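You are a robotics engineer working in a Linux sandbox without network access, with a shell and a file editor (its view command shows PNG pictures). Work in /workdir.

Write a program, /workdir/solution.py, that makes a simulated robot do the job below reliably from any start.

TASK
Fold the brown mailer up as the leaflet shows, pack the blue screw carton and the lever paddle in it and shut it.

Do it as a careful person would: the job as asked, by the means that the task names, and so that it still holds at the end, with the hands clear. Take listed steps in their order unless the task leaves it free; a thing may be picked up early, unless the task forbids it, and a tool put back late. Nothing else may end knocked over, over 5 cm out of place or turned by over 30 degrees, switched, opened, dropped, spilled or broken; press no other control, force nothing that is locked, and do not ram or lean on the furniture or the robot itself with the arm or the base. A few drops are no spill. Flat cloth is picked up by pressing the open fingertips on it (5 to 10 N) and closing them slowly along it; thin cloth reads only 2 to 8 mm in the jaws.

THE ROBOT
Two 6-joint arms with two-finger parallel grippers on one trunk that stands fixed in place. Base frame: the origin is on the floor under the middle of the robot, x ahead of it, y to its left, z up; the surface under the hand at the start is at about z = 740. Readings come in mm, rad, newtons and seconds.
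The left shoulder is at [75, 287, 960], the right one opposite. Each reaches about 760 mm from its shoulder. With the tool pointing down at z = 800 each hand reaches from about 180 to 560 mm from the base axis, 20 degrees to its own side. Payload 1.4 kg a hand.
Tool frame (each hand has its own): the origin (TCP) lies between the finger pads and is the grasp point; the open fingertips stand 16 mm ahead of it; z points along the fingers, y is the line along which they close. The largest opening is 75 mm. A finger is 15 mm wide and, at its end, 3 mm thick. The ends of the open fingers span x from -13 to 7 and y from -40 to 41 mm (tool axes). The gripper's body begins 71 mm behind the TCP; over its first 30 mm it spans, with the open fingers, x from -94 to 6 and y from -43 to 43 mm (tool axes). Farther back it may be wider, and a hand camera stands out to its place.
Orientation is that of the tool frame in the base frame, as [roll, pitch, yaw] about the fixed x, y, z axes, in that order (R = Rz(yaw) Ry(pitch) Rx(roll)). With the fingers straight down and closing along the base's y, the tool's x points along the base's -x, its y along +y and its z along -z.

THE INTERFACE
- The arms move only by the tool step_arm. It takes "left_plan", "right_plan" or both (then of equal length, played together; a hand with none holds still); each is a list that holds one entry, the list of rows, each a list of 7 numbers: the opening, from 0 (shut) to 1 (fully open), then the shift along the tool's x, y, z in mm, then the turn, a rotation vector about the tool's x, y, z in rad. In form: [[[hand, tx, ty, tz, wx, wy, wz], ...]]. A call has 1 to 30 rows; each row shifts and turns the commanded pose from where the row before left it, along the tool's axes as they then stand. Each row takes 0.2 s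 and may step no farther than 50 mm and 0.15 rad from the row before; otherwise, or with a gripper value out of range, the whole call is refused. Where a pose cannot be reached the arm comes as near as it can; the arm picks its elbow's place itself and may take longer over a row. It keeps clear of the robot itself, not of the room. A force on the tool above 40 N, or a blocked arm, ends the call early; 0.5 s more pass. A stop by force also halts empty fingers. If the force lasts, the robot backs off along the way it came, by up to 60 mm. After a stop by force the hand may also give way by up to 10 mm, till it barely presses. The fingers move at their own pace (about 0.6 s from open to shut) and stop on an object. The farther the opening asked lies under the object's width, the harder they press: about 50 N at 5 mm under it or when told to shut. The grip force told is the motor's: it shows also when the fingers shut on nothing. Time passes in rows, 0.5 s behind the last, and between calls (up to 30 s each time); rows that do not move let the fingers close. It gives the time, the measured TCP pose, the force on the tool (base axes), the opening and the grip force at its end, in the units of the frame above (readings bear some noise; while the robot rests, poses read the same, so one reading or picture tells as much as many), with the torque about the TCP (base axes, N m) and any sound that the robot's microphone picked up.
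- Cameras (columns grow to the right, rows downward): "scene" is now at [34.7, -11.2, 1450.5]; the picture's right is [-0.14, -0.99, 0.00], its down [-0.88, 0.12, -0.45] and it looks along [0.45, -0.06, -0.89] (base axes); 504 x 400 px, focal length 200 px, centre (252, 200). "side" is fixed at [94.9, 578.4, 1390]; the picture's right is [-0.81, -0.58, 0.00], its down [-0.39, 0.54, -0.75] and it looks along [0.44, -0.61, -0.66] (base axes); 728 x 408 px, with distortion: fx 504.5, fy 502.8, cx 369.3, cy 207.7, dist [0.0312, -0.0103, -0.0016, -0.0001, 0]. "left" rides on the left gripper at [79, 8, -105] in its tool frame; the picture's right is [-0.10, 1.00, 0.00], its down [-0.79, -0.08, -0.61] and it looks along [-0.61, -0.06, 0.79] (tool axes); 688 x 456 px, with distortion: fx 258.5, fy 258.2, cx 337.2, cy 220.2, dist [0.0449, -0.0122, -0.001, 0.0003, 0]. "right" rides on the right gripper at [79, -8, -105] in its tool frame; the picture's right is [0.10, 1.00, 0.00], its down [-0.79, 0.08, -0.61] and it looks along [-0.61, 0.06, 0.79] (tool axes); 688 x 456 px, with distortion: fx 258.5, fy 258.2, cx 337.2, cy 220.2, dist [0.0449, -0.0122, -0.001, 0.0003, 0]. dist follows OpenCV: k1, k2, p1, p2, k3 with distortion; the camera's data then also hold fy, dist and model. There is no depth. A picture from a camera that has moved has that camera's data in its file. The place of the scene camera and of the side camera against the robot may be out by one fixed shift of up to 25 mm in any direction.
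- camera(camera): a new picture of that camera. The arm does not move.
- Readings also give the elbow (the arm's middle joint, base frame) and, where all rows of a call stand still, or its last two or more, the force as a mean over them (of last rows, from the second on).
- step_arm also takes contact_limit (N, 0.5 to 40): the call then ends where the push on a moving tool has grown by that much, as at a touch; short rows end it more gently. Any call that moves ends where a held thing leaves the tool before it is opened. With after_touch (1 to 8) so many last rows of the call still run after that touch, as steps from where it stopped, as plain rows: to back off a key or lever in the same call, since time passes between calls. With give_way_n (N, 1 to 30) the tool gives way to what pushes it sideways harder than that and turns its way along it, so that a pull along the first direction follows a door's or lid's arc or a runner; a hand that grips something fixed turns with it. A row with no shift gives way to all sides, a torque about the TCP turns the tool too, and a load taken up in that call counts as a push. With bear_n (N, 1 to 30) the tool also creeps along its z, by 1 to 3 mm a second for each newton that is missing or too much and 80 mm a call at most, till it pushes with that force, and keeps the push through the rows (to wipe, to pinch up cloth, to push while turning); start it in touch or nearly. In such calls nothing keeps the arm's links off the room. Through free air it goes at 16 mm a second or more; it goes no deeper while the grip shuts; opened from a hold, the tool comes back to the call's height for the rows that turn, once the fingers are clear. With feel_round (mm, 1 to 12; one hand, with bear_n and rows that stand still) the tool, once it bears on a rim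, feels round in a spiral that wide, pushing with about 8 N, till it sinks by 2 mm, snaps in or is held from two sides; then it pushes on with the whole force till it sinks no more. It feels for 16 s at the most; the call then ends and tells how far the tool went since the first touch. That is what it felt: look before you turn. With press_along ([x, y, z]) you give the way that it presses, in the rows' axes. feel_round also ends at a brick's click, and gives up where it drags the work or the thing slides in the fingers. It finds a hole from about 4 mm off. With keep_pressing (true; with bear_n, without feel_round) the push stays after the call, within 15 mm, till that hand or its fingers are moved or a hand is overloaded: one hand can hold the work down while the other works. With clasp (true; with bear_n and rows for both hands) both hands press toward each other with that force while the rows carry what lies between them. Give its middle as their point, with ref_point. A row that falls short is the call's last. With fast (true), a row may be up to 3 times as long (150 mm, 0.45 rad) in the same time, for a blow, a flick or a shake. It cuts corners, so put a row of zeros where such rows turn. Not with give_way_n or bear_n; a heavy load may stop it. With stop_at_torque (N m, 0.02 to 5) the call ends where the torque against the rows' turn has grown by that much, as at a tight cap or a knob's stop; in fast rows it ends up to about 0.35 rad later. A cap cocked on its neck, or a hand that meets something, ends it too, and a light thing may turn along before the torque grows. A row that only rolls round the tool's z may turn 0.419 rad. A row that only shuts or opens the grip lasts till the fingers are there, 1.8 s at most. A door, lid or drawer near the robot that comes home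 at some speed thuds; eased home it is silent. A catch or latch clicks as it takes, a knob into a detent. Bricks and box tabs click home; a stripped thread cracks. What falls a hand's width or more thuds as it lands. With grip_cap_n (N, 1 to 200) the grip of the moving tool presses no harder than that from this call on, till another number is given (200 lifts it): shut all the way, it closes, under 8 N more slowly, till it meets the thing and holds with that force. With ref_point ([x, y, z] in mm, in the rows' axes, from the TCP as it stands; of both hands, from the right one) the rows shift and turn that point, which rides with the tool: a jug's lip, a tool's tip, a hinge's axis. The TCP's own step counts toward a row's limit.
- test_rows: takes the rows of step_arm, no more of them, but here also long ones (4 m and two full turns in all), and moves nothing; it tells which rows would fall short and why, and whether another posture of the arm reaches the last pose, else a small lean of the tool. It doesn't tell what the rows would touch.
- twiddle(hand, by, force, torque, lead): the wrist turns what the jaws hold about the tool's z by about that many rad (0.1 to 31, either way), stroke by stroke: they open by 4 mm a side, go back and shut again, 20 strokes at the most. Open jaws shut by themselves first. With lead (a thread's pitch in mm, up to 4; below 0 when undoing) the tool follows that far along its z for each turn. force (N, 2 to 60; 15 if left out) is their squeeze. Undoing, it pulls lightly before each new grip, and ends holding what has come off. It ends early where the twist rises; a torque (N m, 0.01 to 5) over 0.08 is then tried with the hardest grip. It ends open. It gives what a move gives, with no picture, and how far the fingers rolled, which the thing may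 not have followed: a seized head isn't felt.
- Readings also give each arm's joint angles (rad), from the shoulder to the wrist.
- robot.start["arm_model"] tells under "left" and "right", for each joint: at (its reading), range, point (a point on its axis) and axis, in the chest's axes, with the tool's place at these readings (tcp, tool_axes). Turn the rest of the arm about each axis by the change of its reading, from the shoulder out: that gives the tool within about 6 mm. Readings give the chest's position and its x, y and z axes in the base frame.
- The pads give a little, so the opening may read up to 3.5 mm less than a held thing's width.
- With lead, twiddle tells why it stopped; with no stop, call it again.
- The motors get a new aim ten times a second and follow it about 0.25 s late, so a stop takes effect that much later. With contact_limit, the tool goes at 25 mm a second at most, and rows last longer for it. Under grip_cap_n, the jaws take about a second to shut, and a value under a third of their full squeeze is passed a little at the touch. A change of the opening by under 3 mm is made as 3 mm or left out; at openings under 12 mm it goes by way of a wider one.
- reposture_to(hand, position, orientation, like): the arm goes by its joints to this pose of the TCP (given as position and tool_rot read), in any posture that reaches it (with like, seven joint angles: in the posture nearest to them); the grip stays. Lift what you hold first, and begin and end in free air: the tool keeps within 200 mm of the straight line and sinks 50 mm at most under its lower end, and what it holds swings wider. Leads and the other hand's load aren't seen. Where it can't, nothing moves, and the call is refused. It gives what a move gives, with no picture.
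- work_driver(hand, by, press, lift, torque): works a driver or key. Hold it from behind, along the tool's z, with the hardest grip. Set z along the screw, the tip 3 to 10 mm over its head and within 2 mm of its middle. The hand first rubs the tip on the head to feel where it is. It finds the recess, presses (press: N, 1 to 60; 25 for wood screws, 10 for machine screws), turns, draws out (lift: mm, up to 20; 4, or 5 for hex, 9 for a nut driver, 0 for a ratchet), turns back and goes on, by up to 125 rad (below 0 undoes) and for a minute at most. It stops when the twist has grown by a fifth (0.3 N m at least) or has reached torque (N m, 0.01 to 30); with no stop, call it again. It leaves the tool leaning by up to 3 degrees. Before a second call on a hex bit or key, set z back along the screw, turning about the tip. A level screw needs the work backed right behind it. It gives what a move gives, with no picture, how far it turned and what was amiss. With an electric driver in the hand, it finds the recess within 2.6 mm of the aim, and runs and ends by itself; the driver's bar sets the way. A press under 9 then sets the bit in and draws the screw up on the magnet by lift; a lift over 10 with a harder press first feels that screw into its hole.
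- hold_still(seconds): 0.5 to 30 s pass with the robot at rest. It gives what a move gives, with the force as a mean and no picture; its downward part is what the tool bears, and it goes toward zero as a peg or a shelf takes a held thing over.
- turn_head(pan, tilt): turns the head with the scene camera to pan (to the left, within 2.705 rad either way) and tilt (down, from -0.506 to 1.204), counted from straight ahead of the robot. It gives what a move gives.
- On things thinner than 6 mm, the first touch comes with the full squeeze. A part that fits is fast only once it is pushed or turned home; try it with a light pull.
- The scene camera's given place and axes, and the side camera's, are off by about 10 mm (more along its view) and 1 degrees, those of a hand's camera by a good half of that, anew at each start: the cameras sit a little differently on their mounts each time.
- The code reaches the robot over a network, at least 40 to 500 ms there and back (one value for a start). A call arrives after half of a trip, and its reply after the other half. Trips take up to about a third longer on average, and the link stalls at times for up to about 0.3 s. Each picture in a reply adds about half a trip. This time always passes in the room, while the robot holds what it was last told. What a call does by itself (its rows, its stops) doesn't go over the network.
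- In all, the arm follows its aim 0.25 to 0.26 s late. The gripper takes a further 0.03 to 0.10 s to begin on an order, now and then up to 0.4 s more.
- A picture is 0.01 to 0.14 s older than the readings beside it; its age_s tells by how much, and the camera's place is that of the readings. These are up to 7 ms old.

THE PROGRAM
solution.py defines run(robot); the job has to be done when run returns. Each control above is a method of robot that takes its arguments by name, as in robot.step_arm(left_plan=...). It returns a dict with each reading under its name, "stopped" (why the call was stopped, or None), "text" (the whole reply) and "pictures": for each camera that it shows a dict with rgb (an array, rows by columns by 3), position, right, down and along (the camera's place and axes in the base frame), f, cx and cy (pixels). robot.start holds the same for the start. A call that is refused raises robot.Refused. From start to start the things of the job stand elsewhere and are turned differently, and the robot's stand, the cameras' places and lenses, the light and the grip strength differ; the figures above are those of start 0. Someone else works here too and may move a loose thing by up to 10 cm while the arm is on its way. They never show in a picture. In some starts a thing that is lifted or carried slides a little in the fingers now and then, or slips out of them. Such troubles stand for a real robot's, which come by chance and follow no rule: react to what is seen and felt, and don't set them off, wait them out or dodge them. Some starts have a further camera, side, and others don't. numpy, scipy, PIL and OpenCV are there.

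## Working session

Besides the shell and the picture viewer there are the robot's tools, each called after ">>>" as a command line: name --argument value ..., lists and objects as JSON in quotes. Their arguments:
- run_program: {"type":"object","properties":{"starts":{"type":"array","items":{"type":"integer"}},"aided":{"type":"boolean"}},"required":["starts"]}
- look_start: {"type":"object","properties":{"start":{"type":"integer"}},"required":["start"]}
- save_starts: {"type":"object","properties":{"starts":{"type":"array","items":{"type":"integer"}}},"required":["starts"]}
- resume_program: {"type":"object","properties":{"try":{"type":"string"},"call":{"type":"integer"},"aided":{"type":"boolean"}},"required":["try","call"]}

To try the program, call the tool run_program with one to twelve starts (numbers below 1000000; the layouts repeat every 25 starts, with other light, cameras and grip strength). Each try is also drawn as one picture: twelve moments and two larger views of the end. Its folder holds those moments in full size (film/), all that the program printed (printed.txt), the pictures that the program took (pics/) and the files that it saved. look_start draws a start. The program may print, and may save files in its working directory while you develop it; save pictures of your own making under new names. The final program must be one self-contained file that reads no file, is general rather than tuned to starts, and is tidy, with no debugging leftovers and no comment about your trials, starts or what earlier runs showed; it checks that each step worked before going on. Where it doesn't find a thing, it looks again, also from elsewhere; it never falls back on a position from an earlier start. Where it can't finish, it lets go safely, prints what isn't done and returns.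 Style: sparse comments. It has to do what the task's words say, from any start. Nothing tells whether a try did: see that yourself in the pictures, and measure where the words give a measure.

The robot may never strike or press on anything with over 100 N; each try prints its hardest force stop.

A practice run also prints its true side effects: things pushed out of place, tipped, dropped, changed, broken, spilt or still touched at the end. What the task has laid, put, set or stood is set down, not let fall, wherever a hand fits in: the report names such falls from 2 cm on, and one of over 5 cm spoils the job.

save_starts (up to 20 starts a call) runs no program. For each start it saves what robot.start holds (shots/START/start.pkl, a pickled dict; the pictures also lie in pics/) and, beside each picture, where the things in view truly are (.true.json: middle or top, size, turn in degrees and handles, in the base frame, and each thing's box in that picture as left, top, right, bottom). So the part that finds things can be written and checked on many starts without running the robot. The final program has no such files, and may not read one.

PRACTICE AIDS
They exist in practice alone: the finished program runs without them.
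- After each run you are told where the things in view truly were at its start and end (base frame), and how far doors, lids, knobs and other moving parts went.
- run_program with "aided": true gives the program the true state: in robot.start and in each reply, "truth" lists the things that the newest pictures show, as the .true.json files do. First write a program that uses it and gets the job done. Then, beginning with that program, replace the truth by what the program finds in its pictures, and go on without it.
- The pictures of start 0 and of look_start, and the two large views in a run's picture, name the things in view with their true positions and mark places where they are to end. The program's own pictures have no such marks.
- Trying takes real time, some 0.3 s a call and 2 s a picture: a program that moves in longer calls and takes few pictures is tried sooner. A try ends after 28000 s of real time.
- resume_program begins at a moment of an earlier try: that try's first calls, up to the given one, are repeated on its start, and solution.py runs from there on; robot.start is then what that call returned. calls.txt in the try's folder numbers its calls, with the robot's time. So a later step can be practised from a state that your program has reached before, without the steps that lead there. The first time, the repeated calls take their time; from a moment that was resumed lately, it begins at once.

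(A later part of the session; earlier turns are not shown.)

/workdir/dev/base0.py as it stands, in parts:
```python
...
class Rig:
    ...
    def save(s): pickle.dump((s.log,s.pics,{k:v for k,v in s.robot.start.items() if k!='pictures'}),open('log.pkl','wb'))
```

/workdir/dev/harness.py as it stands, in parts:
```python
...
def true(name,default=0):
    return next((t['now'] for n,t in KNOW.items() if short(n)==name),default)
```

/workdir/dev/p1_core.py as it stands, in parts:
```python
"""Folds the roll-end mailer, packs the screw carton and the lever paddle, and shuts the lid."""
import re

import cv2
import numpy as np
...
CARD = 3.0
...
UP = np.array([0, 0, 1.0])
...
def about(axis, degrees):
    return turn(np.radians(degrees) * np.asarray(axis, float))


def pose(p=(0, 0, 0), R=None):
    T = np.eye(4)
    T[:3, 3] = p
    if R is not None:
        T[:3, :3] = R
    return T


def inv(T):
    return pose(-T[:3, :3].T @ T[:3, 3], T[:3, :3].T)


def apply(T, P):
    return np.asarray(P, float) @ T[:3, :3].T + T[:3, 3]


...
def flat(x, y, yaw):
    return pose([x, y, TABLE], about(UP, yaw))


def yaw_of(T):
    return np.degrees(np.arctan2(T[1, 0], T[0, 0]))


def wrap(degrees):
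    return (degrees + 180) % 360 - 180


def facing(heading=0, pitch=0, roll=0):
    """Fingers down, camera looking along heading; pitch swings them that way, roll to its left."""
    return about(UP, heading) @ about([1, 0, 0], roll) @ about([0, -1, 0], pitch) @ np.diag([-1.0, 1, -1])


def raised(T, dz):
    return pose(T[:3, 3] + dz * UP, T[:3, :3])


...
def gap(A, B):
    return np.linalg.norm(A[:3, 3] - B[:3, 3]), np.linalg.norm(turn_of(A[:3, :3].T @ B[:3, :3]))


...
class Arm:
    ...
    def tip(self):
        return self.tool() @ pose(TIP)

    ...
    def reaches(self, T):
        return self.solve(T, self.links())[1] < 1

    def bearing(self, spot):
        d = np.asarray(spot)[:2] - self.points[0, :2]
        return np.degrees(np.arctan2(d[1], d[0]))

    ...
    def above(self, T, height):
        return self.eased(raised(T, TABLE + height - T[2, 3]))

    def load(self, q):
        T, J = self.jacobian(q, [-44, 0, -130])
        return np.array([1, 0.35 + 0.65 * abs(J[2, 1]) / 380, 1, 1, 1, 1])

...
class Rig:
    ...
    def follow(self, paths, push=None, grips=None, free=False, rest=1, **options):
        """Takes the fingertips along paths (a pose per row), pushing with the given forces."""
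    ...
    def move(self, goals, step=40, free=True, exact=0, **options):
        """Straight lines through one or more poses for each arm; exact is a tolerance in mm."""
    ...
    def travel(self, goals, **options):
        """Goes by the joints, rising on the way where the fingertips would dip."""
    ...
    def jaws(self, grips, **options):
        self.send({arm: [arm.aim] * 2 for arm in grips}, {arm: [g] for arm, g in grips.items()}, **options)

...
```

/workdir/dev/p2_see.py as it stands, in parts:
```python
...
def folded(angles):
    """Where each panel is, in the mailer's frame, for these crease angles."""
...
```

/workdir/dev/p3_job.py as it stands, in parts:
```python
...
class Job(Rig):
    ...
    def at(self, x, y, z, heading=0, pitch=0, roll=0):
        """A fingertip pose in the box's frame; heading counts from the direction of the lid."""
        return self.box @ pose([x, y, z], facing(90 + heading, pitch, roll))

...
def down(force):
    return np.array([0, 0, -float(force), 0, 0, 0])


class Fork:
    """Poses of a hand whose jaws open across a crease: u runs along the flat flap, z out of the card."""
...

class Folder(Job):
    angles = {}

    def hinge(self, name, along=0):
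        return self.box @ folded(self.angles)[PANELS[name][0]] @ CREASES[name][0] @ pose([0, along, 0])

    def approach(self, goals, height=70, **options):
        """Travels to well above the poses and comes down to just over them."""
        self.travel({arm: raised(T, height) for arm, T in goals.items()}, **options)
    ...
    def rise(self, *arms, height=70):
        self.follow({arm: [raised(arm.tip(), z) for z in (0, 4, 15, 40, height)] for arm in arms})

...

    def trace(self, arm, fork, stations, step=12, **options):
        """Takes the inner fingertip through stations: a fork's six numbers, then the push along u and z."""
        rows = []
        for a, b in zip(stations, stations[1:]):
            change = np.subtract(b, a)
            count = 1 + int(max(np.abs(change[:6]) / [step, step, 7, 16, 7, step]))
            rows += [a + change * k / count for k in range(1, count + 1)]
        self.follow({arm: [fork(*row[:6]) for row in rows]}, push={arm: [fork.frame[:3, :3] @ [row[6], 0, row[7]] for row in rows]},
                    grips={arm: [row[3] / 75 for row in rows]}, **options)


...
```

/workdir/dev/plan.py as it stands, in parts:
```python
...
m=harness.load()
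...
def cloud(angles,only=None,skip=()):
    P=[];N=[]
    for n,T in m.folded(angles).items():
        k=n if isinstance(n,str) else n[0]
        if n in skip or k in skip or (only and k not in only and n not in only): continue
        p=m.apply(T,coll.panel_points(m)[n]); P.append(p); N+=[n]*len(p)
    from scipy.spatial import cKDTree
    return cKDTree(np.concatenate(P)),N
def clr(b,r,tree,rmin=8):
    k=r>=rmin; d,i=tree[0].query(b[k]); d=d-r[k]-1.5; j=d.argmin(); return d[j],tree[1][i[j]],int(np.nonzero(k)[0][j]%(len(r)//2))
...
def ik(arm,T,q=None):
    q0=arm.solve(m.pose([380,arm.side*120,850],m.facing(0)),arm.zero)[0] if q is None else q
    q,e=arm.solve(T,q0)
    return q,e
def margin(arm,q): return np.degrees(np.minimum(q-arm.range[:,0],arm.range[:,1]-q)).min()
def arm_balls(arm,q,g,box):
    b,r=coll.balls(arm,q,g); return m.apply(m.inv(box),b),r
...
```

```bash
cd /workdir; cat dev/p2_see.py; cat dev/harness.py; cat solution.py; cat chk.sh last.sh dry.py
```

```text
# ---------------------------------------------------------------- the mailer's panels

def mirrored(half):
    return half + [(-x, y) for x, y in half[::-1]]


def panel_table():
    """For each panel: its parent, a point on its crease, the way it points when flat, its outline."""
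    panels = {
        "floor": (None, (0, 0), 0, mirrored([(93.2, -56.5), (93.2, 56.5)])),
        "front": ("floor", (0, -56.5), -90, mirrored([(10, -121.4), (90, -121.4), (90, -56.5)])),
        "back": ("floor", (0, 56.5), 90, mirrored([(90, 56.5), (90, 121.4)])),
        "lid": ("back", (0, 121.4), 90, mirrored([(82.3, 121.4), (82.3, 231.1)])),
        "tuck": ("lid", (0, 231.1), 90, mirrored([(77, 231.1), (77, 270), (71.5, 283.5), (58, 289.5)])),
    }
    ear = [(90, 59.5), (141, 59.5), (141, 104), (120, 117.5), (90, 118.5)]
    wing = [(82.3, 124), (100, 129.5), (110, 137), (125, 153), (138, 170), (138, 204), (82.3, 223)]
    for s in (1, -1):
        for name, parent, (x, y), shape in (
                ("front ear", "front", (90, -89), [(x, -y) for x, y in ear]), ("back ear", "back", (90, 89), ear),
                ("wing", "lid", (82.3, 187), wing),
                ("outer", "floor", (93.2, 0), [(93.2, -58), (158.4, -58), (158.4, 58), (93.2, 58)]),
                ("rim", ("outer", s), (158.4, 0), [(158.4, -54.4), (165.2, -54.3), (165.2, 54.3), (158.4, 54.4)]),
                ("inner", ("rim", s), (165.2, 0), [(165.2, -54), (227.5, -51), (227.5, 51), (165.2, 54)])):
            panels[name, s] = (parent, (s * x, y), 90 - 90 * s, [(s * x, y) for x, y in shape])
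    return panels


PANELS = panel_table()


def crease(name):
    """A crease's frame on the flat blank: x points along the flap, z up, the origin in mid card."""
    _, (x, y), way, _ = PANELS[name]
    return pose([x, y, CARD / 2], about(UP, way))


CREASES = {name: (crease(name), inv(crease(name))) for name in PANELS}


def folded(angles):
    """Where each panel is, in the mailer's frame, for these crease angles."""
    places = {None: np.eye(4)}
    for name, (parent, *_) in PANELS.items():
        c, s = np.cos(np.radians(angles.get(name, 0))), np.sin(np.radians(angles.get(name, 0)))
        there, back = CREASES[name]
        places[name] = places[parent] @ there @ np.array([[c, 0, -s, 0], [0, 1, 0, 0], [s, 0, c, 0], [0, 0, 0, 1]]) @ back
    del places[None]
    return places


# ---------------------------------------------------------------- the flat blank

# The blank's frame: origin under the middle of its floor, x to its right, y toward the lid.
HALF_WIDTH, HALF_DEPTH, WALL = 93.2, 56.5, 65.0
BLANK = [(0, -121.4), (90, -121.4), (93, -118.5), (120, -117.5), (141, -104), (141, -58), (158, -58), (159, -54.4),
         (227.5, -51), (227.5, 51), (159, 54.4), (158, 58), (141, 58), (141, 104), (120, 117.5), (88, 119), (88, 125),
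         (100, 129.5), (110, 137), (125, 153), (138, 170), (138, 204), (82, 223), (77, 231), (77, 270), (71.5, 283.5),
         (58, 289.5), (0, 289.5)]
CUT_EDGES = {
    "front": [[(12, -121.4), (88, -121.4)]],
    "front ear": [[(93, -118.5), (120, -117.5), (141, -104), (141, -64)]],
    "side": [[(144, -58), (157, -58)], [(160, -54.3), (227.5, -51), (227.5, -41)], [(227.5, -17), (227.5, 17)],
             [(227.5, 41), (227.5, 51), (160, 54.3)], [(157, 58), (144, 58)]],
    "back ear": [[(141, 64), (141, 104), (120, 117.5), (105, 118)]],
    "lid": [[(100, 129.5), (110, 137), (125, 153), (138, 170), (138, 204), (84, 222.5)],
            [(77, 234), (77, 270), (71.5, 283.5), (58, 289.5), (0, 289.5)]],
}


def outline(parts=CUT_EDGES, sides=(1, -1)):
    """Points along the blank's cut edges, with their outward normals."""
    points, normals = [], []
    for line in (np.array(line, float) for part in parts for line in CUT_EDGES[part]):
        for a, b in zip(line, line[1:]):
            count, t = max(1, int(np.linalg.norm(b - a) / 4)), unit(b - a)
            for k in range(count):
                x, y = a + (b - a) * (k + 0.5) / count
                points += [[s * x, y, CARD] for s in sides]
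                normals += [[s * t[1], -t[0], 0] for s in sides]
    return np.array(points), np.array(normals)


def find_edges(picture, place, points, normals, reach):
    """Looks across each outline point for the step from card to background."""
    light, red, tone = picture.channels()
    points = points.copy()
    points[((place[:3, 3] - points) * normals).sum(1) > 0, 2] -= CARD / 2
    uv = picture.project(points, place)
    along = picture.project(points + np.cross(UP, normals), place) - uv
    across = unit(np.c_[along[:, 1], -along[:, 0]])
    across *= np.sign(((picture.project(points + normals, place) - uv) * across).sum(1))[:, None]
    steps = np.arange(-reach - 3, reach + 3.1, 0.5)
    light, red, tone = (picture.sample(c, uv[:, None] + across[:, None] * steps[:, None]) for c in (light, red, tone))
    drop = red[:, 4:-8] - red[:, 8:-4]
    fits = (tone[:, :-12] > -0.22) & (tone[:, 12:] < -0.36) & (light[:, 12:] > 0.72 * light[:, :-12])
    score = np.where(fits, np.nan_to_num(drop), 0)
    rows, best = np.arange(len(uv)), np.clip(score.argmax(1), 1, score.shape[1] - 2)
    a, b, c = (drop[rows, best + k] for k in (-1, 0, 1))
    offset = steps[6:-6][best] + 0.5 * np.clip(0.5 * (a - c) / np.minimum(a - 2 * b + c, -1e-3), -1, 1)
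    good = (score[rows, best] > 6) & np.isfinite(offset) & ((points - place[:3, 3]) @ place[:3, 2] > 30)
    return points[good], (uv + across * offset[:, None])[good], across[good]


def edge_errors(picture, place, edges):
    points, uv, across = edges
    return ((picture.project(points, place) - uv) * across).sum(1)


def fit_camera(picture, place, model):
    """The camera's place in the blank's frame, from the outline; None if it does not fit."""
    for reach in (40, 25, 12, 5, 3):
        edges = find_edges(picture, place, *model, reach)
        if len(edges[0]) < 60:
            return None
        fit = least_squares(lambda x: np.r_[edge_errors(picture, place @ nudge(x), edges), x[:3] / 20, x[3:] / 100],
                            np.zeros(6), loss="cauchy", f_scale=max(0.6, reach / 6), x_scale=[1, 1, 1, 5, 5, 5])
        place = place @ nudge(fit.x)
    if np.median(np.abs(fit.fun)) > 0.6:
        return None
    return place, fit.jac.T @ fit.jac


def fit_blank(pictures, blank, model, reaches=(20, 10, 4)):
    """Slides and turns the blank on the table till its outline fits the pictures."""
    def shifted(x):
        return blank @ pose([x[0], x[1], 0], about(UP, x[2] / 3))

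    for reach in reaches:
        found = [(p, find_edges(p, inv(blank) @ p.place, *model, reach)) for p in pictures]
        count = sum(len(edges[0]) for _, edges in found)
        if count < 20:
            return blank, 0
        fit = least_squares(lambda x: np.concatenate([edge_errors(p, inv(shifted(x)) @ p.place, e) for p, e in found] + [x / 20]),
                            np.zeros(3), loss="cauchy", f_scale=max(1, reach / 5))
        blank = shifted(fit.x)
    return blank, int((np.abs(fit.fun) < 2).sum())


class TopView:
    """A picture laid out on a level plane."""

    def __init__(self, picture, z=TABLE, x=(80, 900), y=(-750, 750), size=4.0):
        self.size, self.origin = size, np.array([x[0], y[0]], float)
        X, Y = np.meshgrid(np.arange(*x, size), np.arange(*y, size), indexing="ij")
        self.xy = np.stack([X, Y], -1)
        uv = picture.project(np.stack([X, Y, np.full(X.shape, z)], -1))
        self.light, self.red, self.tone = (picture.sample(c, uv) for c in picture.channels())
        self.rgb = picture.sample(picture.rgb.astype(np.float32), uv)


def search_blank(picture):
    """The best place and turn for the blank's shape among the brown of the scene picture."""
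    view = TopView(picture, x=(-100, 1100), y=(-900, 900), size=6.0)
    brown = np.where(np.isnan(view.tone), 0, np.where(view.tone > -0.25, 1, -1)).astype(np.float32)
    shape = np.array(BLANK + [(-x, y) for x, y in BLANK[::-1]])
    best = (-np.inf, None)
    for yaw in range(0, 360, 4):
        corners = shape @ about(UP, yaw)[:2, :2].T / view.size + 55
        mask = cv2.fillPoly(np.zeros((111, 111), np.uint8), [np.round(corners[:, ::-1] * 16).astype(np.int32)], 1, shift=4)
        ring = cv2.dilate(mask, np.ones((7, 7), np.uint8)) - mask
        match = cv2.matchTemplate(brown, (mask / mask.sum() - 0.5 * ring / ring.sum()).astype(np.float32), cv2.TM_CCORR)
        i, j = np.unravel_index(match.argmax(), match.shape)
        if match[i, j] > best[0]:
            best = (match[i, j], flat(*view.xy[i + 55, j + 55], yaw))
    return best[1] if best[0] > 0.9 else None


def fingertip_pixels(pictures):
    """Where the two open fingertips are in a hand camera: they stay dark whatever lies behind."""
    bright = np.percentile([cv2.GaussianBlur(p.rgb.max(2).astype(np.float32), (0, 0), 0.6) for p in pictures], 60, axis=0)
    found = []
    for side in (-1, 1):
        u, v = pictures[0].project([5, side * 39.3, 14.8], pictures[0].arm.mount).astype(int)
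        window = bright[v - 45:v + 60, u - 45:u + 45]
        level = (np.percentile(window[-25:], 15) + np.median(window[:25])) / 2
        _, labels = cv2.connectedComponents((window < level).astype(np.uint8))
        rows, columns = np.nonzero(labels == np.bincount(labels[-1], labels[-1] > 0).argmax())
        end = rows < rows.min() + 5
        if rows.min() == 0 or end.sum() > 60:
            return None
        found.append([u - 45 + columns[end].mean(), v - 45 + rows[end].mean()])
    return np.array(found)


def calibrate(arms, views, tips, blanks):
    """Fits both arms' errors and the blank's places to hand pictures of the blank.

    A view is (picture, the camera's place in the blank's frame, its weight, index into blanks).
    """
    size = len(Arm.PRIOR)
    floor = np.diag(np.array([0.6, 0.6, 0.6, 3, 3, 3]) ** 2)
    weights = [np.linalg.cholesky(np.linalg.inv(np.linalg.inv(info) + floor)).T for _, _, info, _ in views]

    def split(x):
        moved = [B @ pose([a, b, 0], about(UP, c / 3)) for B, (a, b, c) in zip(blanks, x[2 * size:].reshape(-1, 3))]
        return {arm: x[i * size:(i + 1) * size] for i, arm in enumerate(arms)}, moved

    def errors(x):
        cals, moved = split(x)
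        out = []
        for (picture, place, _, index), weight in zip(views, weights):
            D = inv(moved[index] @ place) @ picture.arm.camera(picture.q, picture.lag, cals[picture.arm])
            out.append(weight @ np.r_[D[:3, 3], 1000 * turn_of(D[:3, :3])])
        for arm, cal in cals.items():
            picture = next(view[0] for view in views if view[0].arm is arm)
            seen = picture.project([[5, -39.3, 14.8], [5, 39.3, 14.8]], arm.mount @ nudge(cal[12:18]))
            out += [(seen - tips[arm]).ravel() / 0.5, (cal - Arm.PRIOR) / Arm.SPREAD]
        return np.concatenate(out)

    fit = least_squares(errors, np.r_[arms[0].cal, arms[1].cal, np.zeros(3 * len(blanks))], loss="soft_l1", f_scale=2.0, max_nfev=15)
    cals, moved = split(fit.x)
    for arm in arms:
        arm.cal = cals[arm]
    return moved, np.sqrt((fit.fun[:6 * len(views)].reshape(-1, 6) ** 2).mean(1))
"""dev only: builds the program from its parts, adds checkpoints, logging and debug pictures"""
import os, sys, pickle, types, glob, time, traceback
import numpy as np
np.set_printoptions(precision=1,suppress=True,linewidth=220)
def load():
    m=types.ModuleType('prog'); sys.modules['prog']=m; m.note=note; m.dbg=dbg; m.mark=mark; m.DRY=DRY
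    for f in sorted(glob.glob('/workdir/dev/p[0-9]_*.py')): exec(compile(open(f).read(),f,'exec'),m.__dict__)
    return m
LOG=[None]
def note(*a):
    s=' '.join(str(round(float(x),1)) if isinstance(x,(float,np.floating)) else str(x) for x in a)
    if LOG[0] is None: print(s)
    else: LOG[0].write(s+'\n'); LOG[0].flush()
class Wrap:
    def __init__(s,robot,n=0): s.r=robot; s.n=n; s.start=robot.start; s.Refused=robot.Refused; s.truth=robot.start.get('truth'); s.last=__import__('collections').defaultdict(int,robot.start); s.T={}
    def __getattr__(s,k):
        f=getattr(s.r,k)
        def g(**kw):
            prev=s.last; t=time.time(); r=f(**kw); s.n+=1; a=s.T.setdefault(k,[0,0,0]); a[0]+=1; a[1]+=time.time()-t; a[2]+=r.get('time_s',s.last.get('time_s',0))-s.last.get('time_s',0); TIMES.update(s.T)
            if r.get('truth'): s.truth=r['truth']; KNOW.update({t['name']:t for t in r['truth']})
            if 'time_s' in r: s.last=r
            for key in r:
                if key not in KNOWN and key!='stops so far' and not key.startswith('stopped') and not key.startswith(('left_','right_')) and 'joints allow' not in key: note('  [',s.n,key,':',r[key],']')
            if r.get('stopped'): note('  [',s.n,'STOPPED',r['stopped'][:70],'forces before',prev['left_contact_force'],prev['right_contact_force'],'after',r['left_contact_force'],r['right_contact_force'],']')
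            return r
        return g
KNOWN={'stopped','text','time_s','chest position','chest axes','head pan, tilt','truth','pictures','taken'}
def short(n): return n.replace('brown mailer ','').replace('right ','R').replace('left ','L').replace(' wall','').replace('front ear','fe').replace('back ear','be').replace('lid wing','wing')
def state(job,tag='',cams=('scene',)):
    """takes pictures (so the truth is fresh) and logs the true angles"""
    if DRY[0]: return {}
    T={t['name']:t for t in job.robot.truth or []} if not cams else {}
    for c in cams:
        p=job.look({'left':job.left,'right':job.right}.get(c)); SHOTS.append((f'{job.robot.n} {tag}',p.rgb,c))
        for t in job.robot.truth or []: T[t['name']]=t
        KNOW.update({t['name']:t for t in job.robot.truth or []})
        pickle.dump((p,dict(KNOW),job.box,tag),open(f'view_{job.robot.n}.pkl','wb'))
    m=T.get('brown mailer',{})
    note(f'#{job.robot.n}',tag,'| box',m.get('centre'),m.get('yaw'),m.get('tilt'),'|',' '.join(f"{short(n)}={t['now']:.0f}" for n,t in sorted(T.items()) if 'now' in t and abs(t['now'])>1.5))
    return T
SHOTS=[]; KNOW={}; TIMES={}
def sheet():
    import cv2
    if not SHOTS: return
    ims=[]
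    for tag,rgb,c in SHOTS:
        rgb=np.asarray(rgb)
        if c=='scene': rgb=rgb[90:290,110:394]
        elif c!='side': rgb=rgb[60:340,130:544]
        im=cv2.resize(rgb,(560,380),interpolation=cv2.INTER_CUBIC); im=(255*(im/255.)**0.8).astype(np.uint8)
        cv2.putText(im,tag,(5,20),0,0.6,(255,255,0),2); ims.append(im)
    for k in range(0,len(ims),12):
        P=ims[k:k+12]; P+=[P[0]*0]*(-len(P)%3)
        cv2.imwrite(f'sheet{k//12}.jpg',np.vstack([np.hstack(P[i:i+3]) for i in range(0,len(P),3)])[:,:,::-1],[1,88])
def mark(job,name):
    w=job.robot; job.robot=None
    for p in [v[0] for v in job.views]+[getattr(job,'scene',None)]:
        if p is not None and hasattr(p,'cache'): del p.cache
    pickle.dump((job,w.n),open(f'ck_{name}.pkl','wb')); job.robot=w
    note('== checkpoint',name,'call',w.n,'t',w.last.get('time_s'))
def begin(robot,m,ck=None):
    LOG[0]=open('log.txt','w')
    if ck is None: job=m.Job(Wrap(robot))
    else: job,n=pickle.load(open(f'/workdir/runs/{ck[0]}/ck_{ck[1]}.pkl','rb')); job.robot=Wrap(robot,n)
    JOB[0]=job; return job
JOB=[None]
def guard(f):
    def run(robot):
        t=time.time()
        try: f(robot)
        except Exception: note(traceback.format_exc()[-900:])
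        finally: sheet(); JOB[0] and mark(JOB[0],'end'); note('real s',time.time()-t,{k:np.round(v) for k,v in TIMES.items()})
    return run
class Dry:
    """offline stand-in: the arms go exactly where they are sent"""
    Refused=Exception; start={}
    def __getattr__(s,k): return lambda **kw:{}
def dry(m,run):
    """runs run(robot) without the robot, to check reach"""
    import harness, io
    import coll
    def send(self,aims,grips=None,**o):
        worst=[]
        for i in range(max(map(len,aims.values()))):
            for arm,q in aims.items():
                arm.aim=q[min(i,len(q)-1)]
                if grips and arm in grips: arm.grip=grips[arm][min(i,len(grips[arm])-1)]; arm.opening=75*arm.grip
            L,R=self.arms; worst.append(coll.clear(L,L.aim,L.grip,R,R.aim,R.grip))
        w=np.min(worst,0); ROWS[0]+=len(worst)+4
        if w.min()<15: note('  !! clearance arms/platform',w,[f'{f.name}:{f.lineno}' for f in traceback.extract_stack() if 'p3' in f.filename or 'solution' in f.filename])
        for arm,q in aims.items(): arm.q=arm.solve(GOAL.get(arm,arm.goal),q[-1])[0]-arm.cal[6:12]/1000
    GOAL={}; f0=m.Rig.follow
    def follow(self,paths,*a,**k): GOAL.update({x:p[-1] for x,p in paths.items()}); f0(self,paths,*a,**k)
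    m.Rig.follow=follow; m.Rig.send=send; m.Rig.take=lambda s,r:r
    DRY[0]=True; os.makedirs('/tmp/dry',exist_ok=True); os.chdir('/tmp/dry'); run(Dry()); print(open('log.txt').read()[-4000:],'robot s',ROWS[0]*0.2)
DRY=[False]; ROWS=[0]; TRACE=[]

def dbg(tag,arm=None,frame=None,cams=()):
    """logs true angles and the arm's tip (and tilt) in a frame"""
    j=JOB[0]; m=sys.modules['prog']
    if DRY[0]: return
    T=state(j,tag,cams)
    if arm is not None:
        F=m.inv(j.box if frame is None else frame); P=F@arm.tip(); G=F@arm.goal
        note('     tip',P[:3,3],'goal',G[:3,3],'rot err',np.degrees(m.turn_of(P[:3,:3]@G[:3,:3].T)),'F',F[:3,:3]@(np.linalg.solve(arm.jacobian(arm.q,m.TIP)[1].T,arm.lag()*m.STIFFNESS*1000))[:3],'open',arm.opening,'grip',j.robot.last[arm.name+'_grip_force'])
    return T
def cheat(j,cams=('scene',),tag='truth'):
    """box pose and angles from the truth (start 8 gauge)"""
    if DRY[0]: return
    m=sys.modules['prog']; T=state(j,tag,cams); b=T['brown mailer']; old=j.box
    j.box=m.flat(b['centre'][0]-14.8,b['centre'][1]-2.4,b['yaw']-0.3); D=m.inv(j.box)@old
    note('     believed box was off by',D[:2,3],m.yaw_of(D)); return T

def need(j,**want):
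    """aborts an experiment unless these true angles are reached; resyncs the box"""
    if DRY[0]: return
    cheat(j)
    A={short(n):t['now'] for n,t in KNOW.items() if 'now' in t}
    for k,v in want.items():
        if A.get(k,0)<v: raise Exception(f'abort: {k}={A.get(k)}')

def true(name,default=0):
    return next((t['now'] for n,t in KNOW.items() if short(n)==name),default)
import sys; sys.path.insert(0,'/workdir/dev')
from harness import *
m=load(); globals().update({k:v for k,v in m.__dict__.items() if k[0]!='_'})
@guard
def run(robot):
    j=begin(robot,m,('063_start8','end')); L,R=j.left,j.right
    j.clamp_side(R); j.let_go(L); cheat(j)
    j.lift_side(L); need(j,Linner=10)
    mark(j,'lifted')
    ok=j.roll_side(L); note('latched',ok)
    j.let_go(L,0.55,90); j.let_go(R,0.55,90); j.park(); cheat(j,('scene','side') if 0 else ('scene',))
#!/bin/bash
cd /workdir; python dry.py 2>&1 | grep -E '!!|Error|Failed|robot s|solution.py' | cut -c1-220
#!/bin/bash
rm -f /workdir/v/sheet*; d=$(ls -d /workdir/runs/* | tail -1); echo $d; cat $d/log.txt; tail -1 $d/calls.txt; for f in $d/sheet*.jpg; do [ -f $f ] && cp $f /workdir/v/; done; true
import solution,harness
harness.dry(solution.m,solution.run)
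```

```bash
cd /workdir; ls runs | tail -5; ls runs/065_start8 runs/065_start8/film; cat runs/065_start8/log.txt | tail -30; python - <<'E'
import json
d=json.load(open('/workdir/shots/8/pics/000_scene.true.json'))
for t in (d if isinstance(d,list) else d.get('things',d)): print(t)
E
```

```text
061_start8
062_start8
063_start8
064_start8
065_start8
runs/065_start8:
calls.txt
ck_end.pkl
ck_lifted.pkl
film
film.png
log.txt
pics
printed.txt
sheet0.jpg
solution.py
view_300.pkl
view_315.pkl
view_319.pkl
view_321.pkl
view_337.pkl

runs/065_start8/film:
00_526s.png
01_527s.png
02_527s.png
03_543s.png
04_543s.png
05_569s.png
06_569s.png
07_601s.png
08_601s.png
09_612s.png
10_612s.png
11_613s.png
#309 stroke | box [393.0, 1.0, 742.0] -85.0 0 | back=91 front=88 Lbe=84 Lfe=79 Linner=29 Lwall top=2 lid=-27 Rinner=98 Router=90 Rwall top=82
     tip [24.1 -5.  22.4] goal [30.  -0.  18.8] rot err [0.  1.7 0.8] F [-11.3  -2.5 -31.5] open 66.4 grip 10.5
#312 stroke | box [393.0, 1.0, 742.0] -85.0 0 | back=91 front=88 Lbe=84 Lfe=79 Linner=42 lid=-27 Rinner=98 Router=90 Rwall top=82
     tip [23.9 -3.7 22.2] goal [28.4  0.  19.2] rot err [-0.5  0.8  1. ] F [ -9.8  -3.6 -30.8] open 63.7 grip 8.8
#315 truth | box [393.0, 1.0, 742.0] -85.0 0 | back=91 front=88 Lfe=79 Linner=16 lid=-27 Rinner=98 Router=90 Rwall top=82
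     believed box was off by [0.1 1. ] 0.0
== checkpoint lifted call 315 t 568.4
#319 over | box [394.0, 1.0, 741.0] -85.0 0 | back=90 front=88 Lbe=90 Lfe=90 Linner=60 Louter=90 Lwall top=28 lid=-27 Rinner=98 Router=90 Rwall top=82
     tip [-17.9 -29.7  68.7] goal [-12.8 -30.   65.6] rot err [ 0.1  1.2 -0.6] F [-10.2  -7.9  -7.6] open 50.0 grip 0.7
#321 in | box [394.0, 1.0, 741.0] -85.0 0 | back=90 front=88 Lbe=90 Lfe=90 Linner=126 Louter=90 Lwall top=45 Rinner=98 Router=90 Rwall top=82
     tip [ -6.3 -32.   22.7] goal [ -3.5 -33.   21. ] rot err [ 0.2  0.3 -0.9] F [  3.3  -2.3 -13.7] open 15.4 grip 3.4
#322 drag 12 0 15 200 | box [394.0, 1.0, 741.0] -85.0 0 | back=90 front=88 Lbe=90 Lfe=90 Linner=125 Louter=90 Lwall top=46 Rinner=98 Router=90 Rwall top=82
     tip [ -5.8 -30.8  21.7] goal [ -6.3 -32.   20.2] rot err [ 0.1 -0.1 -0. ] F [  0.9  -3.5 -21.8] open 15.2 grip 2.2
  [ 323 STOPPED stopped in row 1 (left hand): the held thing left the tool; the comman forces before [-3.7, -0.7, 21.7] [-1.2, 0.5, 15.8] after [-0.7, -0.9, 3.9] [-1.9, -1.5, 3.7] ]
#327 drag 20 2 15 200 | box [394.0, 1.0, 741.0] -85.0 0 | back=90 front=88 Lbe=90 Lfe=90 Linner=117 Louter=90 Lwall top=55 Rinner=98 Router=90 Rwall top=82
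     tip [ -4.7 -29.6  17. ] goal [ -6.2 -30.8  19.2] rot err [ 0.  -0.5  0. ] F [  1.1  -1.9 -25.3] open 15.1 grip 0.8
#328 drag 22 8 15 200 | box [394.0, 1.0, 741.0] -85.0 0 | back=90 front=88 Lbe=90 Lfe=90 Linner=101 Louter=90 Lwall top=72 Rinner=98 Router=90 Rwall top=82
     tip [ -6.6 -30.8  16.7] goal [ -6.3 -29.6  14.5] rot err [-1.  -0.3  0.5] F [-14.7  -8.8 -28.4] open 15.6 grip 4.5
#329 drag 20 6 0 28 | box [394.0, 1.0, 741.0] -85.0 0 | back=90 front=88 Lbe=91 Lfe=90 Linner=103 Louter=90 Lwall top=71 Rinner=98 Router=90 Rwall top=82
     tip [  0.2 -29.   14.6] goal [ -6.2 -30.8  14.2] rot err [ 0.3 -1.3  0.4] F [  1.9   0.  -30.7] open 14.1 grip 27.1
#330 drag 20 6 0 200 | box [394.0, 0.0, 741.0] -85.0 0 | back=91 front=88 Lbe=90 Lfe=90 Linner=108 Louter=90 Lwall top=72 Rinner=98 Router=90 Rwall top=82
     tip [  3.1 -28.9  14.3] goal [  0.6 -29.   12.1] rot err [-0.1 -0.4  0.1] F [  2.8  -1.3 -30.5] open 8.8 grip 27.4
  [ 331 heard : click, click ]
#331 drag 24 14 0 2 | box [394.0, 0.0, 741.0] -85.0 0 | back=91 front=88 Lbe=90 Lfe=90 Linner=97 Louter=90 Lwall top=83 Rinner=98 Router=90 Rwall top=82
     tip [ -3.7 -30.5  15.7] goal [  1.5 -28.9  11.8] rot err [-0.6  0.7  0.8] F [-12.5  -5.8 -29.6] open 9.7 grip 32.4
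latched True
#337 truth | box [394.0, 0.0, 741.0] -85.0 0 | Lbe=90 Lfe=90 Linner=96 Louter=90 Lwall top=83 Rinner=98 Router=90 Rwall top=81
     believed box was off by [-1.1 -0.9] 0.0
== checkpoint end call 337 t 611.9
real s 276.6 {'step_arm': array([ 41., 269.,  85.]), 'camera': array([5., 7., 0.])}
{'name': 'brown mailer', 'centre': [426.0, -13.0, 741.0], 'size': [186.0, 113.0, 3.0], 'yaw': -79.0, 'tilt': 0, 'foot_top_z': [740.0, 743.0], 'box': [257, 187, 313, 217]}
{'name': 'blue screw carton', 'centre': [332.0, 430.0, 750.0], 'size': [75.0, 46.0, 21.0], 'yaw': -137.0, 'tilt': 0, 'foot_top_z': [740.0, 761.0], 'box': [141, 191, 164, 216]}
{'name': 'brown mailer inside', 'top': [430.0, -12.0, 743.0], 'size': [142.0, 86.0], 'yaw': -79.0}
{'name': 'lever paddle', 'centre': [528.0, -310.0, 748.0], 'size': [85.0, 37.0, 17.0], 'yaw': -148.0, 'tilt': 0, 'foot_top_z': [740.0, 757.0], 'box': [368, 178, 384, 200]}
{'name': 'brown mailer left inner wall', 'centre': [388.0, 180.0, 741.0], 'handles': [[384.0, 204.0, 741.0]], 'moves': 'turns', 'axis': [0.98, 0.19, 0.0], 'pivot': [394.0, 149.0, 741.0], 'now': 0.0, 'shut_open': [90.0, 0.0], 'box': [217, 188, 237, 216]}
{'name': 'brown mailer right front ear', 'centre': [361.0, -143.0, 741.0], 'handles': [[369.0, -161.0, 741.0]], 'moves': 'turns', 'axis': [-0.98, -0.19, 0.0], 'pivot': [355.0, -118.0, 741.0], 'now': -0.0, 'shut_open': [90.0, 0.0], 'box': [313, 217, 330, 235]}
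{'name': 'brown mailer left wall top', 'centre': [395.0, 146.0, 741.0], 'moves': 'turns', 'axis': [0.98, 0.19, 0.0], 'pivot': [396.0, 142.0, 741.0], 'now': 0.0, 'shut_open': [90.0, 0.0], 'box': [236, 188, 239, 216]}
{'name': 'brown mailer left outer wall', 'centre': [402.0, 111.0, 741.0], 'moves': 'turns', 'axis': [0.98, 0.19, 0.0], 'pivot': [408.0, 78.0, 741.0], 'now': -0.0, 'shut_open': [90.0, 0.0], 'box': [238, 187, 258, 218]}
{'name': 'brown mailer front wall', 'centre': [339.0, -30.0, 741.0], 'moves': 'turns', 'axis': [-0.19, 0.98, 0.0], 'pivot': [370.0, -24.0, 741.0], 'now': 0.0, 'shut_open': [90.0, 0.0], 'box': [258, 216, 315, 236]}
{'name': 'brown mailer left front ear', 'centre': [318.0, 83.0, 741.0], 'handles': [[318.0, 103.0, 741.0]], 'moves': 'turns', 'axis': [0.98, 0.19, 0.0], 'pivot': [321.0, 58.0, 741.0], 'now': -0.0, 'shut_open': [90.0, 0.0], 'box': [243, 218, 259, 235]}
{'name': 'brown mailer right outer wall', 'centre': [450.0, -137.0, 741.0], 'moves': 'turns', 'axis': [-0.98, -0.19, 0.0], 'pivot': [443.0, -105.0, 741.0], 'now': -0.0, 'shut_open': [90.0, 0.0], 'box': [309, 186, 333, 217]}
{'name': 'brown mailer right wall top', 'centre': [456.0, -172.0, 741.0], 'moves': 'turns', 'axis': [-0.98, -0.19, 0.0], 'pivot': [456.0, -169.0, 741.0], 'now': 0.0, 'shut_open': [90.0, 0.0], 'box': [329, 193, 335, 216]}
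{'name': 'brown mailer left back ear', 'centre': [490.0, 116.0, 741.0], 'handles': [[482.0, 135.0, 741.0]], 'moves': 'turns', 'axis': [0.98, 0.19, 0.0], 'pivot': [497.0, 92.0, 741.0], 'now': 0.0, 'shut_open': [90.0, 0.0], 'box': [243, 173, 258, 187]}
{'name': 'brown mailer right inner wall', 'centre': [463.0, -207.0, 741.0], 'handles': [[468.0, -231.0, 741.0]], 'moves': 'turns', 'axis': [-0.98, -0.19, 0.0], 'pivot': [457.0, -175.0, 741.0], 'now': 0.0, 'shut_open': [90.0, 0.0], 'box': [331, 193, 352, 216]}
{'name': 'brown mailer right back ear', 'centre': [534.0, -109.0, 741.0], 'handles': [[533.0, -129.0, 741.0]], 'moves': 'turns', 'axis': [-0.98, -0.19, 0.0], 'pivot': [531.0, -84.0, 741.0], 'now': 0.0, 'shut_open': [90.0, 0.0], 'box': [307, 172, 323, 186]}
{'name': 'brown mailer back wall', 'centre': [513.0, 4.0, 741.0], 'moves': 'turns', 'axis': [0.19, -0.98, 0.0], 'pivot': [481.0, -2.0, 741.0], 'now': -0.0, 'shut_open': [90.0, 0.0], 'box': [257, 172, 309, 187]}
```

View /workdir/start0/pics/000_side.png

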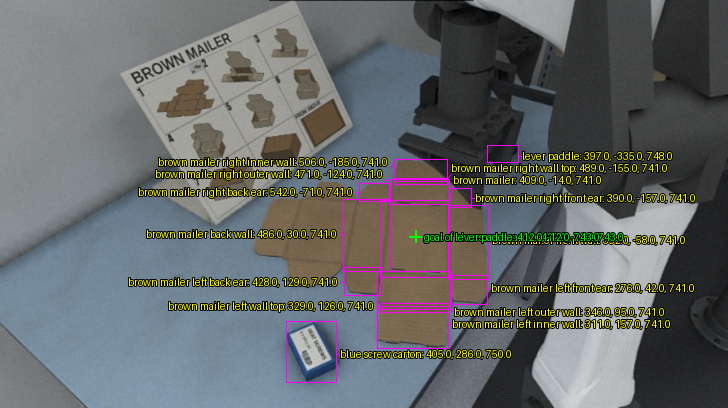

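```bash
cd /workdir; python - <<'E'
from PIL import Image
im=Image.open('runs/065_start8/film/11_613s.png'); print(im.size); im.save('v/a.png')
E
cat dev/plan.py dev/coll.py
```

```text
(640, 400)
"""dev only: offline search for hand poses"""
import sys; sys.path.insert(0,'/workdir/dev')
import numpy as np, pickle, harness, coll
m=harness.load()
job,_=pickle.load(open('/workdir/runs/009_start8/ck_cal.pkl','rb'))
L,R=job.left,job.right
for a in (L,R): a.cal=np.zeros(21)
S=coll.S
HAND=S[S[:,0]==3]
def hand_balls(T,g):
    """T: fingertip pose"""
    out=[]
    for s in (1,-1):
        out.append(m.apply(T,HAND[:,1:4]*[1,s,1]+s*g*37.5*HAND[:,5:6]*[0,1,0]-m.TIP))
    return np.concatenate(out),np.r_[HAND[:,4],HAND[:,4]]
def cloud(angles,only=None,skip=()):
    P=[];N=[]
    for n,T in m.folded(angles).items():
        k=n if isinstance(n,str) else n[0]
        if n in skip or k in skip or (only and k not in only and n not in only): continue
        p=m.apply(T,coll.panel_points(m)[n]); P.append(p); N+=[n]*len(p)
    from scipy.spatial import cKDTree
    return cKDTree(np.concatenate(P)),N
def clr(b,r,tree,rmin=8):
    k=r>=rmin; d,i=tree[0].query(b[k]); d=d-r[k]-1.5; j=d.argmin(); return d[j],tree[1][i[j]],int(np.nonzero(k)[0][j]%(len(r)//2))
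def tilted(azimuth,lean,heading):
    """box frame; fingers point toward azimuth (0=+Y, 90=-X) by lean; heading as for an upright hand"""
    o=m.about(m.UP,90+azimuth)
    return o@m.about([0,-1,0],lean)@o.T@m.facing(90+heading)
def ik(arm,T,q=None):
    q0=arm.solve(m.pose([380,arm.side*120,850],m.facing(0)),arm.zero)[0] if q is None else q
    q,e=arm.solve(T,q0)
    return q,e
def margin(arm,q): return np.degrees(np.minimum(q-arm.range[:,0],arm.range[:,1]-q)).min()
def arm_balls(arm,q,g,box):
    b,r=coll.balls(arm,q,g); return m.apply(m.inv(box),b),r
def platform(arm,q,g):
    p,r=coll.balls(arm,q,g); d=np.stack([p[:,0]-170,np.abs(p[:,2]-850)-35],-1); return (np.linalg.norm(np.maximum(d,0),axis=-1)-r).min()
"""dev only: rough sphere model of the arms"""
import numpy as np
S=np.array([[3,1.5,1.5,11,5,1],[3,-4,3,-4,8,1],[3,-8,5,-22,12,1],[3,-28,5,-25,9,1],[3,-5,12,-50,13,1],[3,-45,10,-48,15,1],[3,-80,12,-52,14,1],
 [3,-10,26,-85,17,0],[3,-78,26,-85,17,0],[3,-44,22,-85,20,0],[3,-44,0,-115,28,0],[3,-44,0,-145,28,0],[3,84,0,-112,15,0],[3,45,0,-114,8,0],[3,15,0,-114,8,0],
 [2,5,0,-1,34,0],[1,70,3,9,31,0],[1,67,0,-31,31,0],[0,1,19,6,34,0],[0,0,10,-61,24,0],[0,0,0,-131,24,0],[0,0,16,-235,42,0]],float)
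LK=S[:,0].astype(int)
def unit(v): return v/np.linalg.norm(v)
def frames(a,q):
    T,ax,pt=a.chain(q); c=T[:3,:3]@[-44,0,-166]+T[:3,3]; x=ax[4]*np.sign(ax[4]@(pt[4]-c))
    def F(o,z,x):
        z=unit(z); x=unit(x-z*(x@z)); M=np.eye(4); M[:3,:3]=np.array([x,np.cross(z,x),z]).T; M[:3,3]=o; return M
    u=np.cross(x,ax[3])
    return np.array([F(pt[3],pt[3]-pt[2],np.cross(ax[3],pt[3]-pt[2])),F(c,u*np.sign(u@(c-pt[3])),x),F(c,T[:3,2],x),T])
def balls(a,q,g):
    F=frames(a,q)[LK]; out=[]
    for s in (1,-1):
        p=S[:,1:4]*[1,s,1]+s*g*37.5*S[:,5:6]*[0,1,0]; out.append(np.einsum('sij,sj->si',F[:,:3,:3],p)+F[:,:3,3])
    return np.concatenate(out),np.r_[S[:,4],S[:,4]]
def clear(L,qL,gL,R,qR,gR):
    (a,r),(b,_)=balls(L,qL,gL),balls(R,qR,gR)
    p=np.r_[a,b]; d=np.stack([p[:,0]-170,np.abs(p[:,2]-850)-35],-1)
    return (np.linalg.norm(a[:,None]-b[None],axis=-1)-r[:,None]-r).min(),(np.linalg.norm(np.maximum(d,0),axis=-1)-np.r_[r,r]).min()
_P={}
def panel_points(m):
    import cv2
    if not _P:
        for n,(_,_,_,poly) in m.PANELS.items():
            poly=np.array(poly,float); pts=[a+(b-a)*t for a,b in zip(poly,np.roll(poly,-1,0)) for t in np.linspace(0,1,2+int(np.linalg.norm(b-a)/5))]
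            lo,hi=poly.min(0),poly.max(0)
            pts+=[(x,y) for x in np.arange(lo[0],hi[0],8) for y in np.arange(lo[1],hi[1],8) if cv2.pointPolygonTest(poly.astype(np.float32),(float(x),float(y)),False)>0]
            _P[n]=np.c_[np.array(pts),np.full(len(pts),1.5)]
    return _P
def to_box(m,arm,q,g,box,angles,rmin=11,skip=()):
    """least clearance of the hand's bigger spheres to the panels: (mm, panel, sphere index)"""
    b,r=balls(arm,q,g); b=m.apply(arm.footing(arm.cal),b); idx=np.nonzero(r>=rmin)[0]; best=(1e9,)
    for n,T in m.folded(angles).items():
        if n in skip or n[0] in skip: continue
        d=np.linalg.norm(m.apply(box@T,panel_points(m)[n])[:,None]-b[idx],axis=-1).min(0)-r[idx]-1.5
        if d.min()<best[0]: best=(round(float(d.min())),n,int(idx[d.argmin()]%len(S)))
    return best
def to_table(arm,q,g):
    b,r=balls(arm,q,g); return round(float((b[:,2]-r)[r>=8].min()-740))
```

View /workdir/v/a.png

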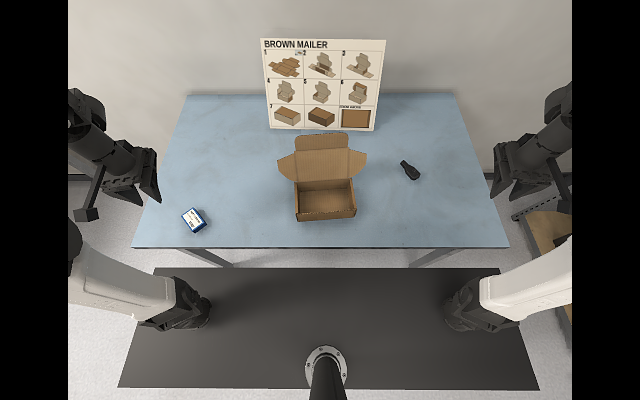

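```bash
cd /workdir; python - <<'E'
s=open('dev/p3_job.py').read()
s=s.replace('''    def trace(self, arm, fork, stations''','''    def grasp_pose(self, arm, item, place):
        """How this hand takes the item across its width, or None."""
        for roll in (0, 6, 12, 18, 24):
            for flip in sorted((0, 180), key=lambda a: abs(wrap(yaw_of(place) + a - arm.bearing(place[:3, 3])))):
                toward = np.sign(wrap(arm.bearing(place[:3, 3]) - yaw_of(place) - flip))
                T = place @ pose([item.hold, 0, 5 + 0.3 * roll], facing(flip, 20, toward * roll))
                if arm.reaches(T) and arm.reaches(raised(T, 25)):
                    return T

    def pick(self, arm, item, T):
        self.travel({arm: arm.above(T, 75)}, grips={arm: [1]}, grip_cap_n=200)
        self.move({arm: raised(T, 22)}, step=18, exact=2.5)
        self.move({arm: T}, step=8, free=False)
        self.jaws({arm: 0}, grip_cap_n=item.squeeze)
        dbg('picked', arm, None)
        return abs(arm.opening - item.size[1] + 1.5) < 6

    def put(self, arm, item, T, over):
        """Carries the held item low to the poses in over, sets it down at T and lets go."""
        self.move({arm: raised(arm.goal, 18)}, step=9, free=False, carrying=True)
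        self.travel({arm: over}, carrying=True)
        self.move({arm: raised(T, 25)}, step=18, free=False, exact=3, carrying=True)
        dbg('over', arm, None)
        self.follow({arm: [raised(T, h) for h in (17, 10, 5, 2, 0, -2)]}, push={arm: [down(f) for f in (0, 0, 0, 0, 2, 4)]})
        dbg('set', arm, None)
        T = arm.tip()
        self.follow({arm: [T] * 2}, grips={arm: [(item.size[1] + 12) / 75]}, grip_cap_n=200, rest=2)
        self.rise(arm, height=95)

    def pack(self, arm, item, place):
        T = self.grasp_pose(arm, item, place)
        self.pick(arm, item, T)
        grip = inv(place) @ arm.tip()
        goal = min((self.box @ pose([item.slot, 2, CARD], about(UP, a)) @ grip for a in (90, -90)), key=lambda G: gap(G, self.at(0, 0, 0))[1])
        beside = pose(apply(self.box, [-arm.side * 190, -10, 25]), goal[:3, :3])
        self.put(arm, item, goal, [beside, raised(beside, 65), raised(goal, 85)])

    def trace(self, arm, fork, stations''')
s=s.replace('''class Folder(Job):''','''Item = namedtuple("Item", "name size hold squeeze slot")
CARTON = Item("screw carton", (75, 46, 21), 0, 12, -30)
PADDLE = Item("lever paddle", (85, 37, 17), 14, 20, 35)


class Folder(Job):''')
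open('dev/p3_job.py','w').write(s)
s=open('dev/p1_core.py').read()
s=s.replace("import re\n","import re\nfrom collections import namedtuple\n")
open('dev/p1_core.py','w').write(s)
E
cat > /tmp/w.py <<'E'
import sys; sys.path.insert(0,'/workdir/dev')
from plan import *
np.set_printoptions(precision=0,suppress=True,linewidth=200)
box=m.flat(380,0,-90)
A={'front':90,'back':90,'tuck':22}
for s in (1,-1): A.update({('outer',s):90,('rim',s):82,('inner',s):97,('front ear',s):90,('back ear',s):90})
for lid in (-27,-10,10,42):
  for arm,s in ((R,1),):
    for way in (s,-s):
      for pitch in (-40,-30,-20,-10,0,10,20):
        A['lid']=lid
        fr=box@m.folded(A)['lid']@m.CREASES['wing',s][0]
        f=m.Fork(arm,fr,way,pitch); out=[]
        for u,z,w,wing in ((32,-14,55,0),(14,31,55,60),(-27,28,55,130),(-30,7,9,172)):
            T=f(u,z,-90,w,along=way*s*(-8)); q,e=ik(arm,T)
            A['wing',s]=wing
            b,r=arm_balls(arm,q,w/75,box); c=clr(b,r,cloud(A,skip=('wing','lid')))
            out.append(f'e{e:3.0f} m{margin(arm,q):3.0f} c{c[0]:3.0f} {str(c[1])[:8]:8s} t{(b[:,2]-r).min():3.0f}')
        if any(o.startswith('e  0') for o in out): print(lid,way,pitch,' | '.join(out))
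E
python /tmp/w.py
```

```text
-27 1 -40 e 98 m  3 c 32 ('outer' t 15 | e  0 m  6 c 19 tuck     t104 | e 11 m 11 c  3 tuck     t 96 | e  5 m 11 c-13 tuck     t111
-27 1 -30 e 65 m  3 c 38 ('outer' t 42 | e  0 m 14 c 33 tuck     t 98 | e  0 m 24 c  5 tuck     t 96 | e  0 m 24 c-11 tuck     t 97
-27 1 -20 e 18 m  7 c 59 tuck     t 46 | e  0 m 16 c 46 tuck     t 74 | e  0 m 16 c 13 tuck     t 73 | e  0 m 16 c -0 tuck     t 74
-27 1 -10 e  0 m  7 c 62 tuck     t 31 | e  0 m  7 c 53 tuck     t 52 | e  0 m  8 c 25 tuck     t 50 | e  0 m  8 c 10 tuck     t 51
-27 1 0 e 21 m  3 c 63 tuck     t 10 | e  9 m  3 c 55 tuck     t 31 | e  0 m  6 c 33 tuck     t 29 | e  0 m  7 c 18 tuck     t 30
-27 -1 10 e  0 m  8 c 60 ('outer' t  6 | e  0 m  7 c 55 ('outer' t 26 | e 84 m  3 c 23 ('outer' t 33 | e 93 m  3 c 20 ('rim',  t 35
-27 -1 20 e  0 m 16 c 63 ('outer' t 19 | e  0 m 17 c 59 ('outer' t 40 | e  0 m  4 c 43 ('outer' t 39 | e  1 m  3 c 34 ('outer' t 50
-10 1 -40 e  0 m 27 c 29 tuck     t109 | e  0 m 37 c 19 tuck     t117 | e  0 m 38 c  3 tuck     t116 | e  0 m 38 c-12 tuck     t121
-10 1 -30 e  0 m 28 c 45 tuck     t 94 | e  0 m 28 c 33 tuck     t101 | e  0 m 29 c  5 tuck     t101 | e  0 m 29 c-11 tuck     t101
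-10 1 -20 e  0 m 18 c 57 tuck     t 68 | e  0 m 18 c 46 tuck     t 75 | e  0 m 19 c 13 tuck     t 75 | e  0 m 20 c -0 tuck     t 75
-10 1 -10 e  0 m  8 c 62 tuck     t 43 | e  0 m  8 c 53 tuck     t 51 | e  0 m 11 c 25 tuck     t 50 | e  0 m 11 c 10 tuck     t 50
-10 1 0 e 21 m  3 c 66 tuck     t 19 | e  8 m  3 c 57 tuck     t 27 | e  0 m  7 c 33 tuck     t 27 | e  0 m  7 c 18 tuck     t 27
-10 -1 10 e  0 m  8 c 60 ('outer' t 28 | e  0 m  8 c 53 ('outer' t 35 | e 68 m  3 c 19 ('rim',  t 33 | e 75 m  3 c 20 ('rim',  t 36
-10 -1 20 e  0 m 18 c 63 ('outer' t 43 | e  0 m 18 c 59 ('outer' t 50 | e  0 m  3 c 39 ('rim',  t 50 | e  3 m  3 c 34 ('outer' t 54
10 1 -40 e  0 m 41 c 29 tuck     t123 | e  0 m 43 c 19 tuck     t116 | e  0 m 46 c  3 tuck     t116 | e  0 m 46 c-12 tuck     t120
10 1 -30 e  0 m 30 c 45 tuck     t108 | e  0 m 32 c 33 tuck     t100 | e  0 m 35 c  5 tuck     t101 | e  0 m 35 c-11 tuck     t100
10 1 -20 e  0 m 19 c 57 tuck     t 82 | e  0 m 21 c 46 tuck     t 74 | e  0 m 24 c 13 tuck     t 75 | e  0 m 25 c -0 tuck     t 74
10 1 -10 e  0 m  9 c 62 tuck     t 57 | e  0 m 10 c 53 tuck     t 49 | e  0 m 15 c 25 tuck     t 50 | e  0 m 15 c 10 tuck     t 50
10 1 0 e 21 m  3 c 66 ('outer' t 34 | e  7 m  3 c 50 ('rim',  t 25 | e  0 m  3 c 33 tuck     t 27 | e  0 m  3 c 18 tuck     t 26
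10 -1 10 e  0 m  8 c 61 ('outer' t 42 | e  0 m  9 c 45 ('outer' t 34 | e 43 m  3 c 12 ('rim',  t 28 | e 48 m  3 c 18 ('outer' t 36
10 -1 20 e  0 m 18 c 64 ('outer' t 57 | e  0 m 19 c 48 ('outer' t 49 | e  0 m  5 c 28 ('rim',  t 50 | e  0 m  4 c 31 ('outer' t 53
42 1 -40 e  0 m 30 c 29 tuck     t115 | e  0 m 21 c 19 tuck     t 85 | e  0 m 25 c  3 tuck     t 87 | e  0 m 25 c-12 tuck     t101
42 1 -30 e  0 m 31 c 45 tuck     t114 | e  0 m 21 c 26 ('outer' t 84 | e  0 m 24 c  5 tuck     t 86 | e  0 m 24 c-11 tuck     t 87
42 1 -20 e  0 m 22 c 57 tuck     t 97 | e  0 m 24 c 25 ('rim',  t 67 | e  0 m 26 c 13 tuck     t 69 | e  0 m 25 c -0 tuck     t 67
42 1 -10 e  0 m 10 c 60 ('rim',  t 78 | e  0 m 13 c 25 ('outer' t 48 | e  0 m 17 c 18 ('inner' t 50 | e  0 m 16 c 10 tuck     t 49
42 -1 10 e  0 m  8 c 54 ('outer' t 46 | e  0 m 10 c 21 ('rim',  t 16 | e  0 m  5 c -2 ('outer' t 18 | e  0 m  4 c  8 ('outer' t 28
42 -1 20 e  0 m 18 c 57 ('rim',  t 57 | e  0 m 20 c 22 ('outer' t 27 | e  0 m 12 c  4 ('outer' t 29 | e  0 m 11 c 15 ('outer' t 43
```

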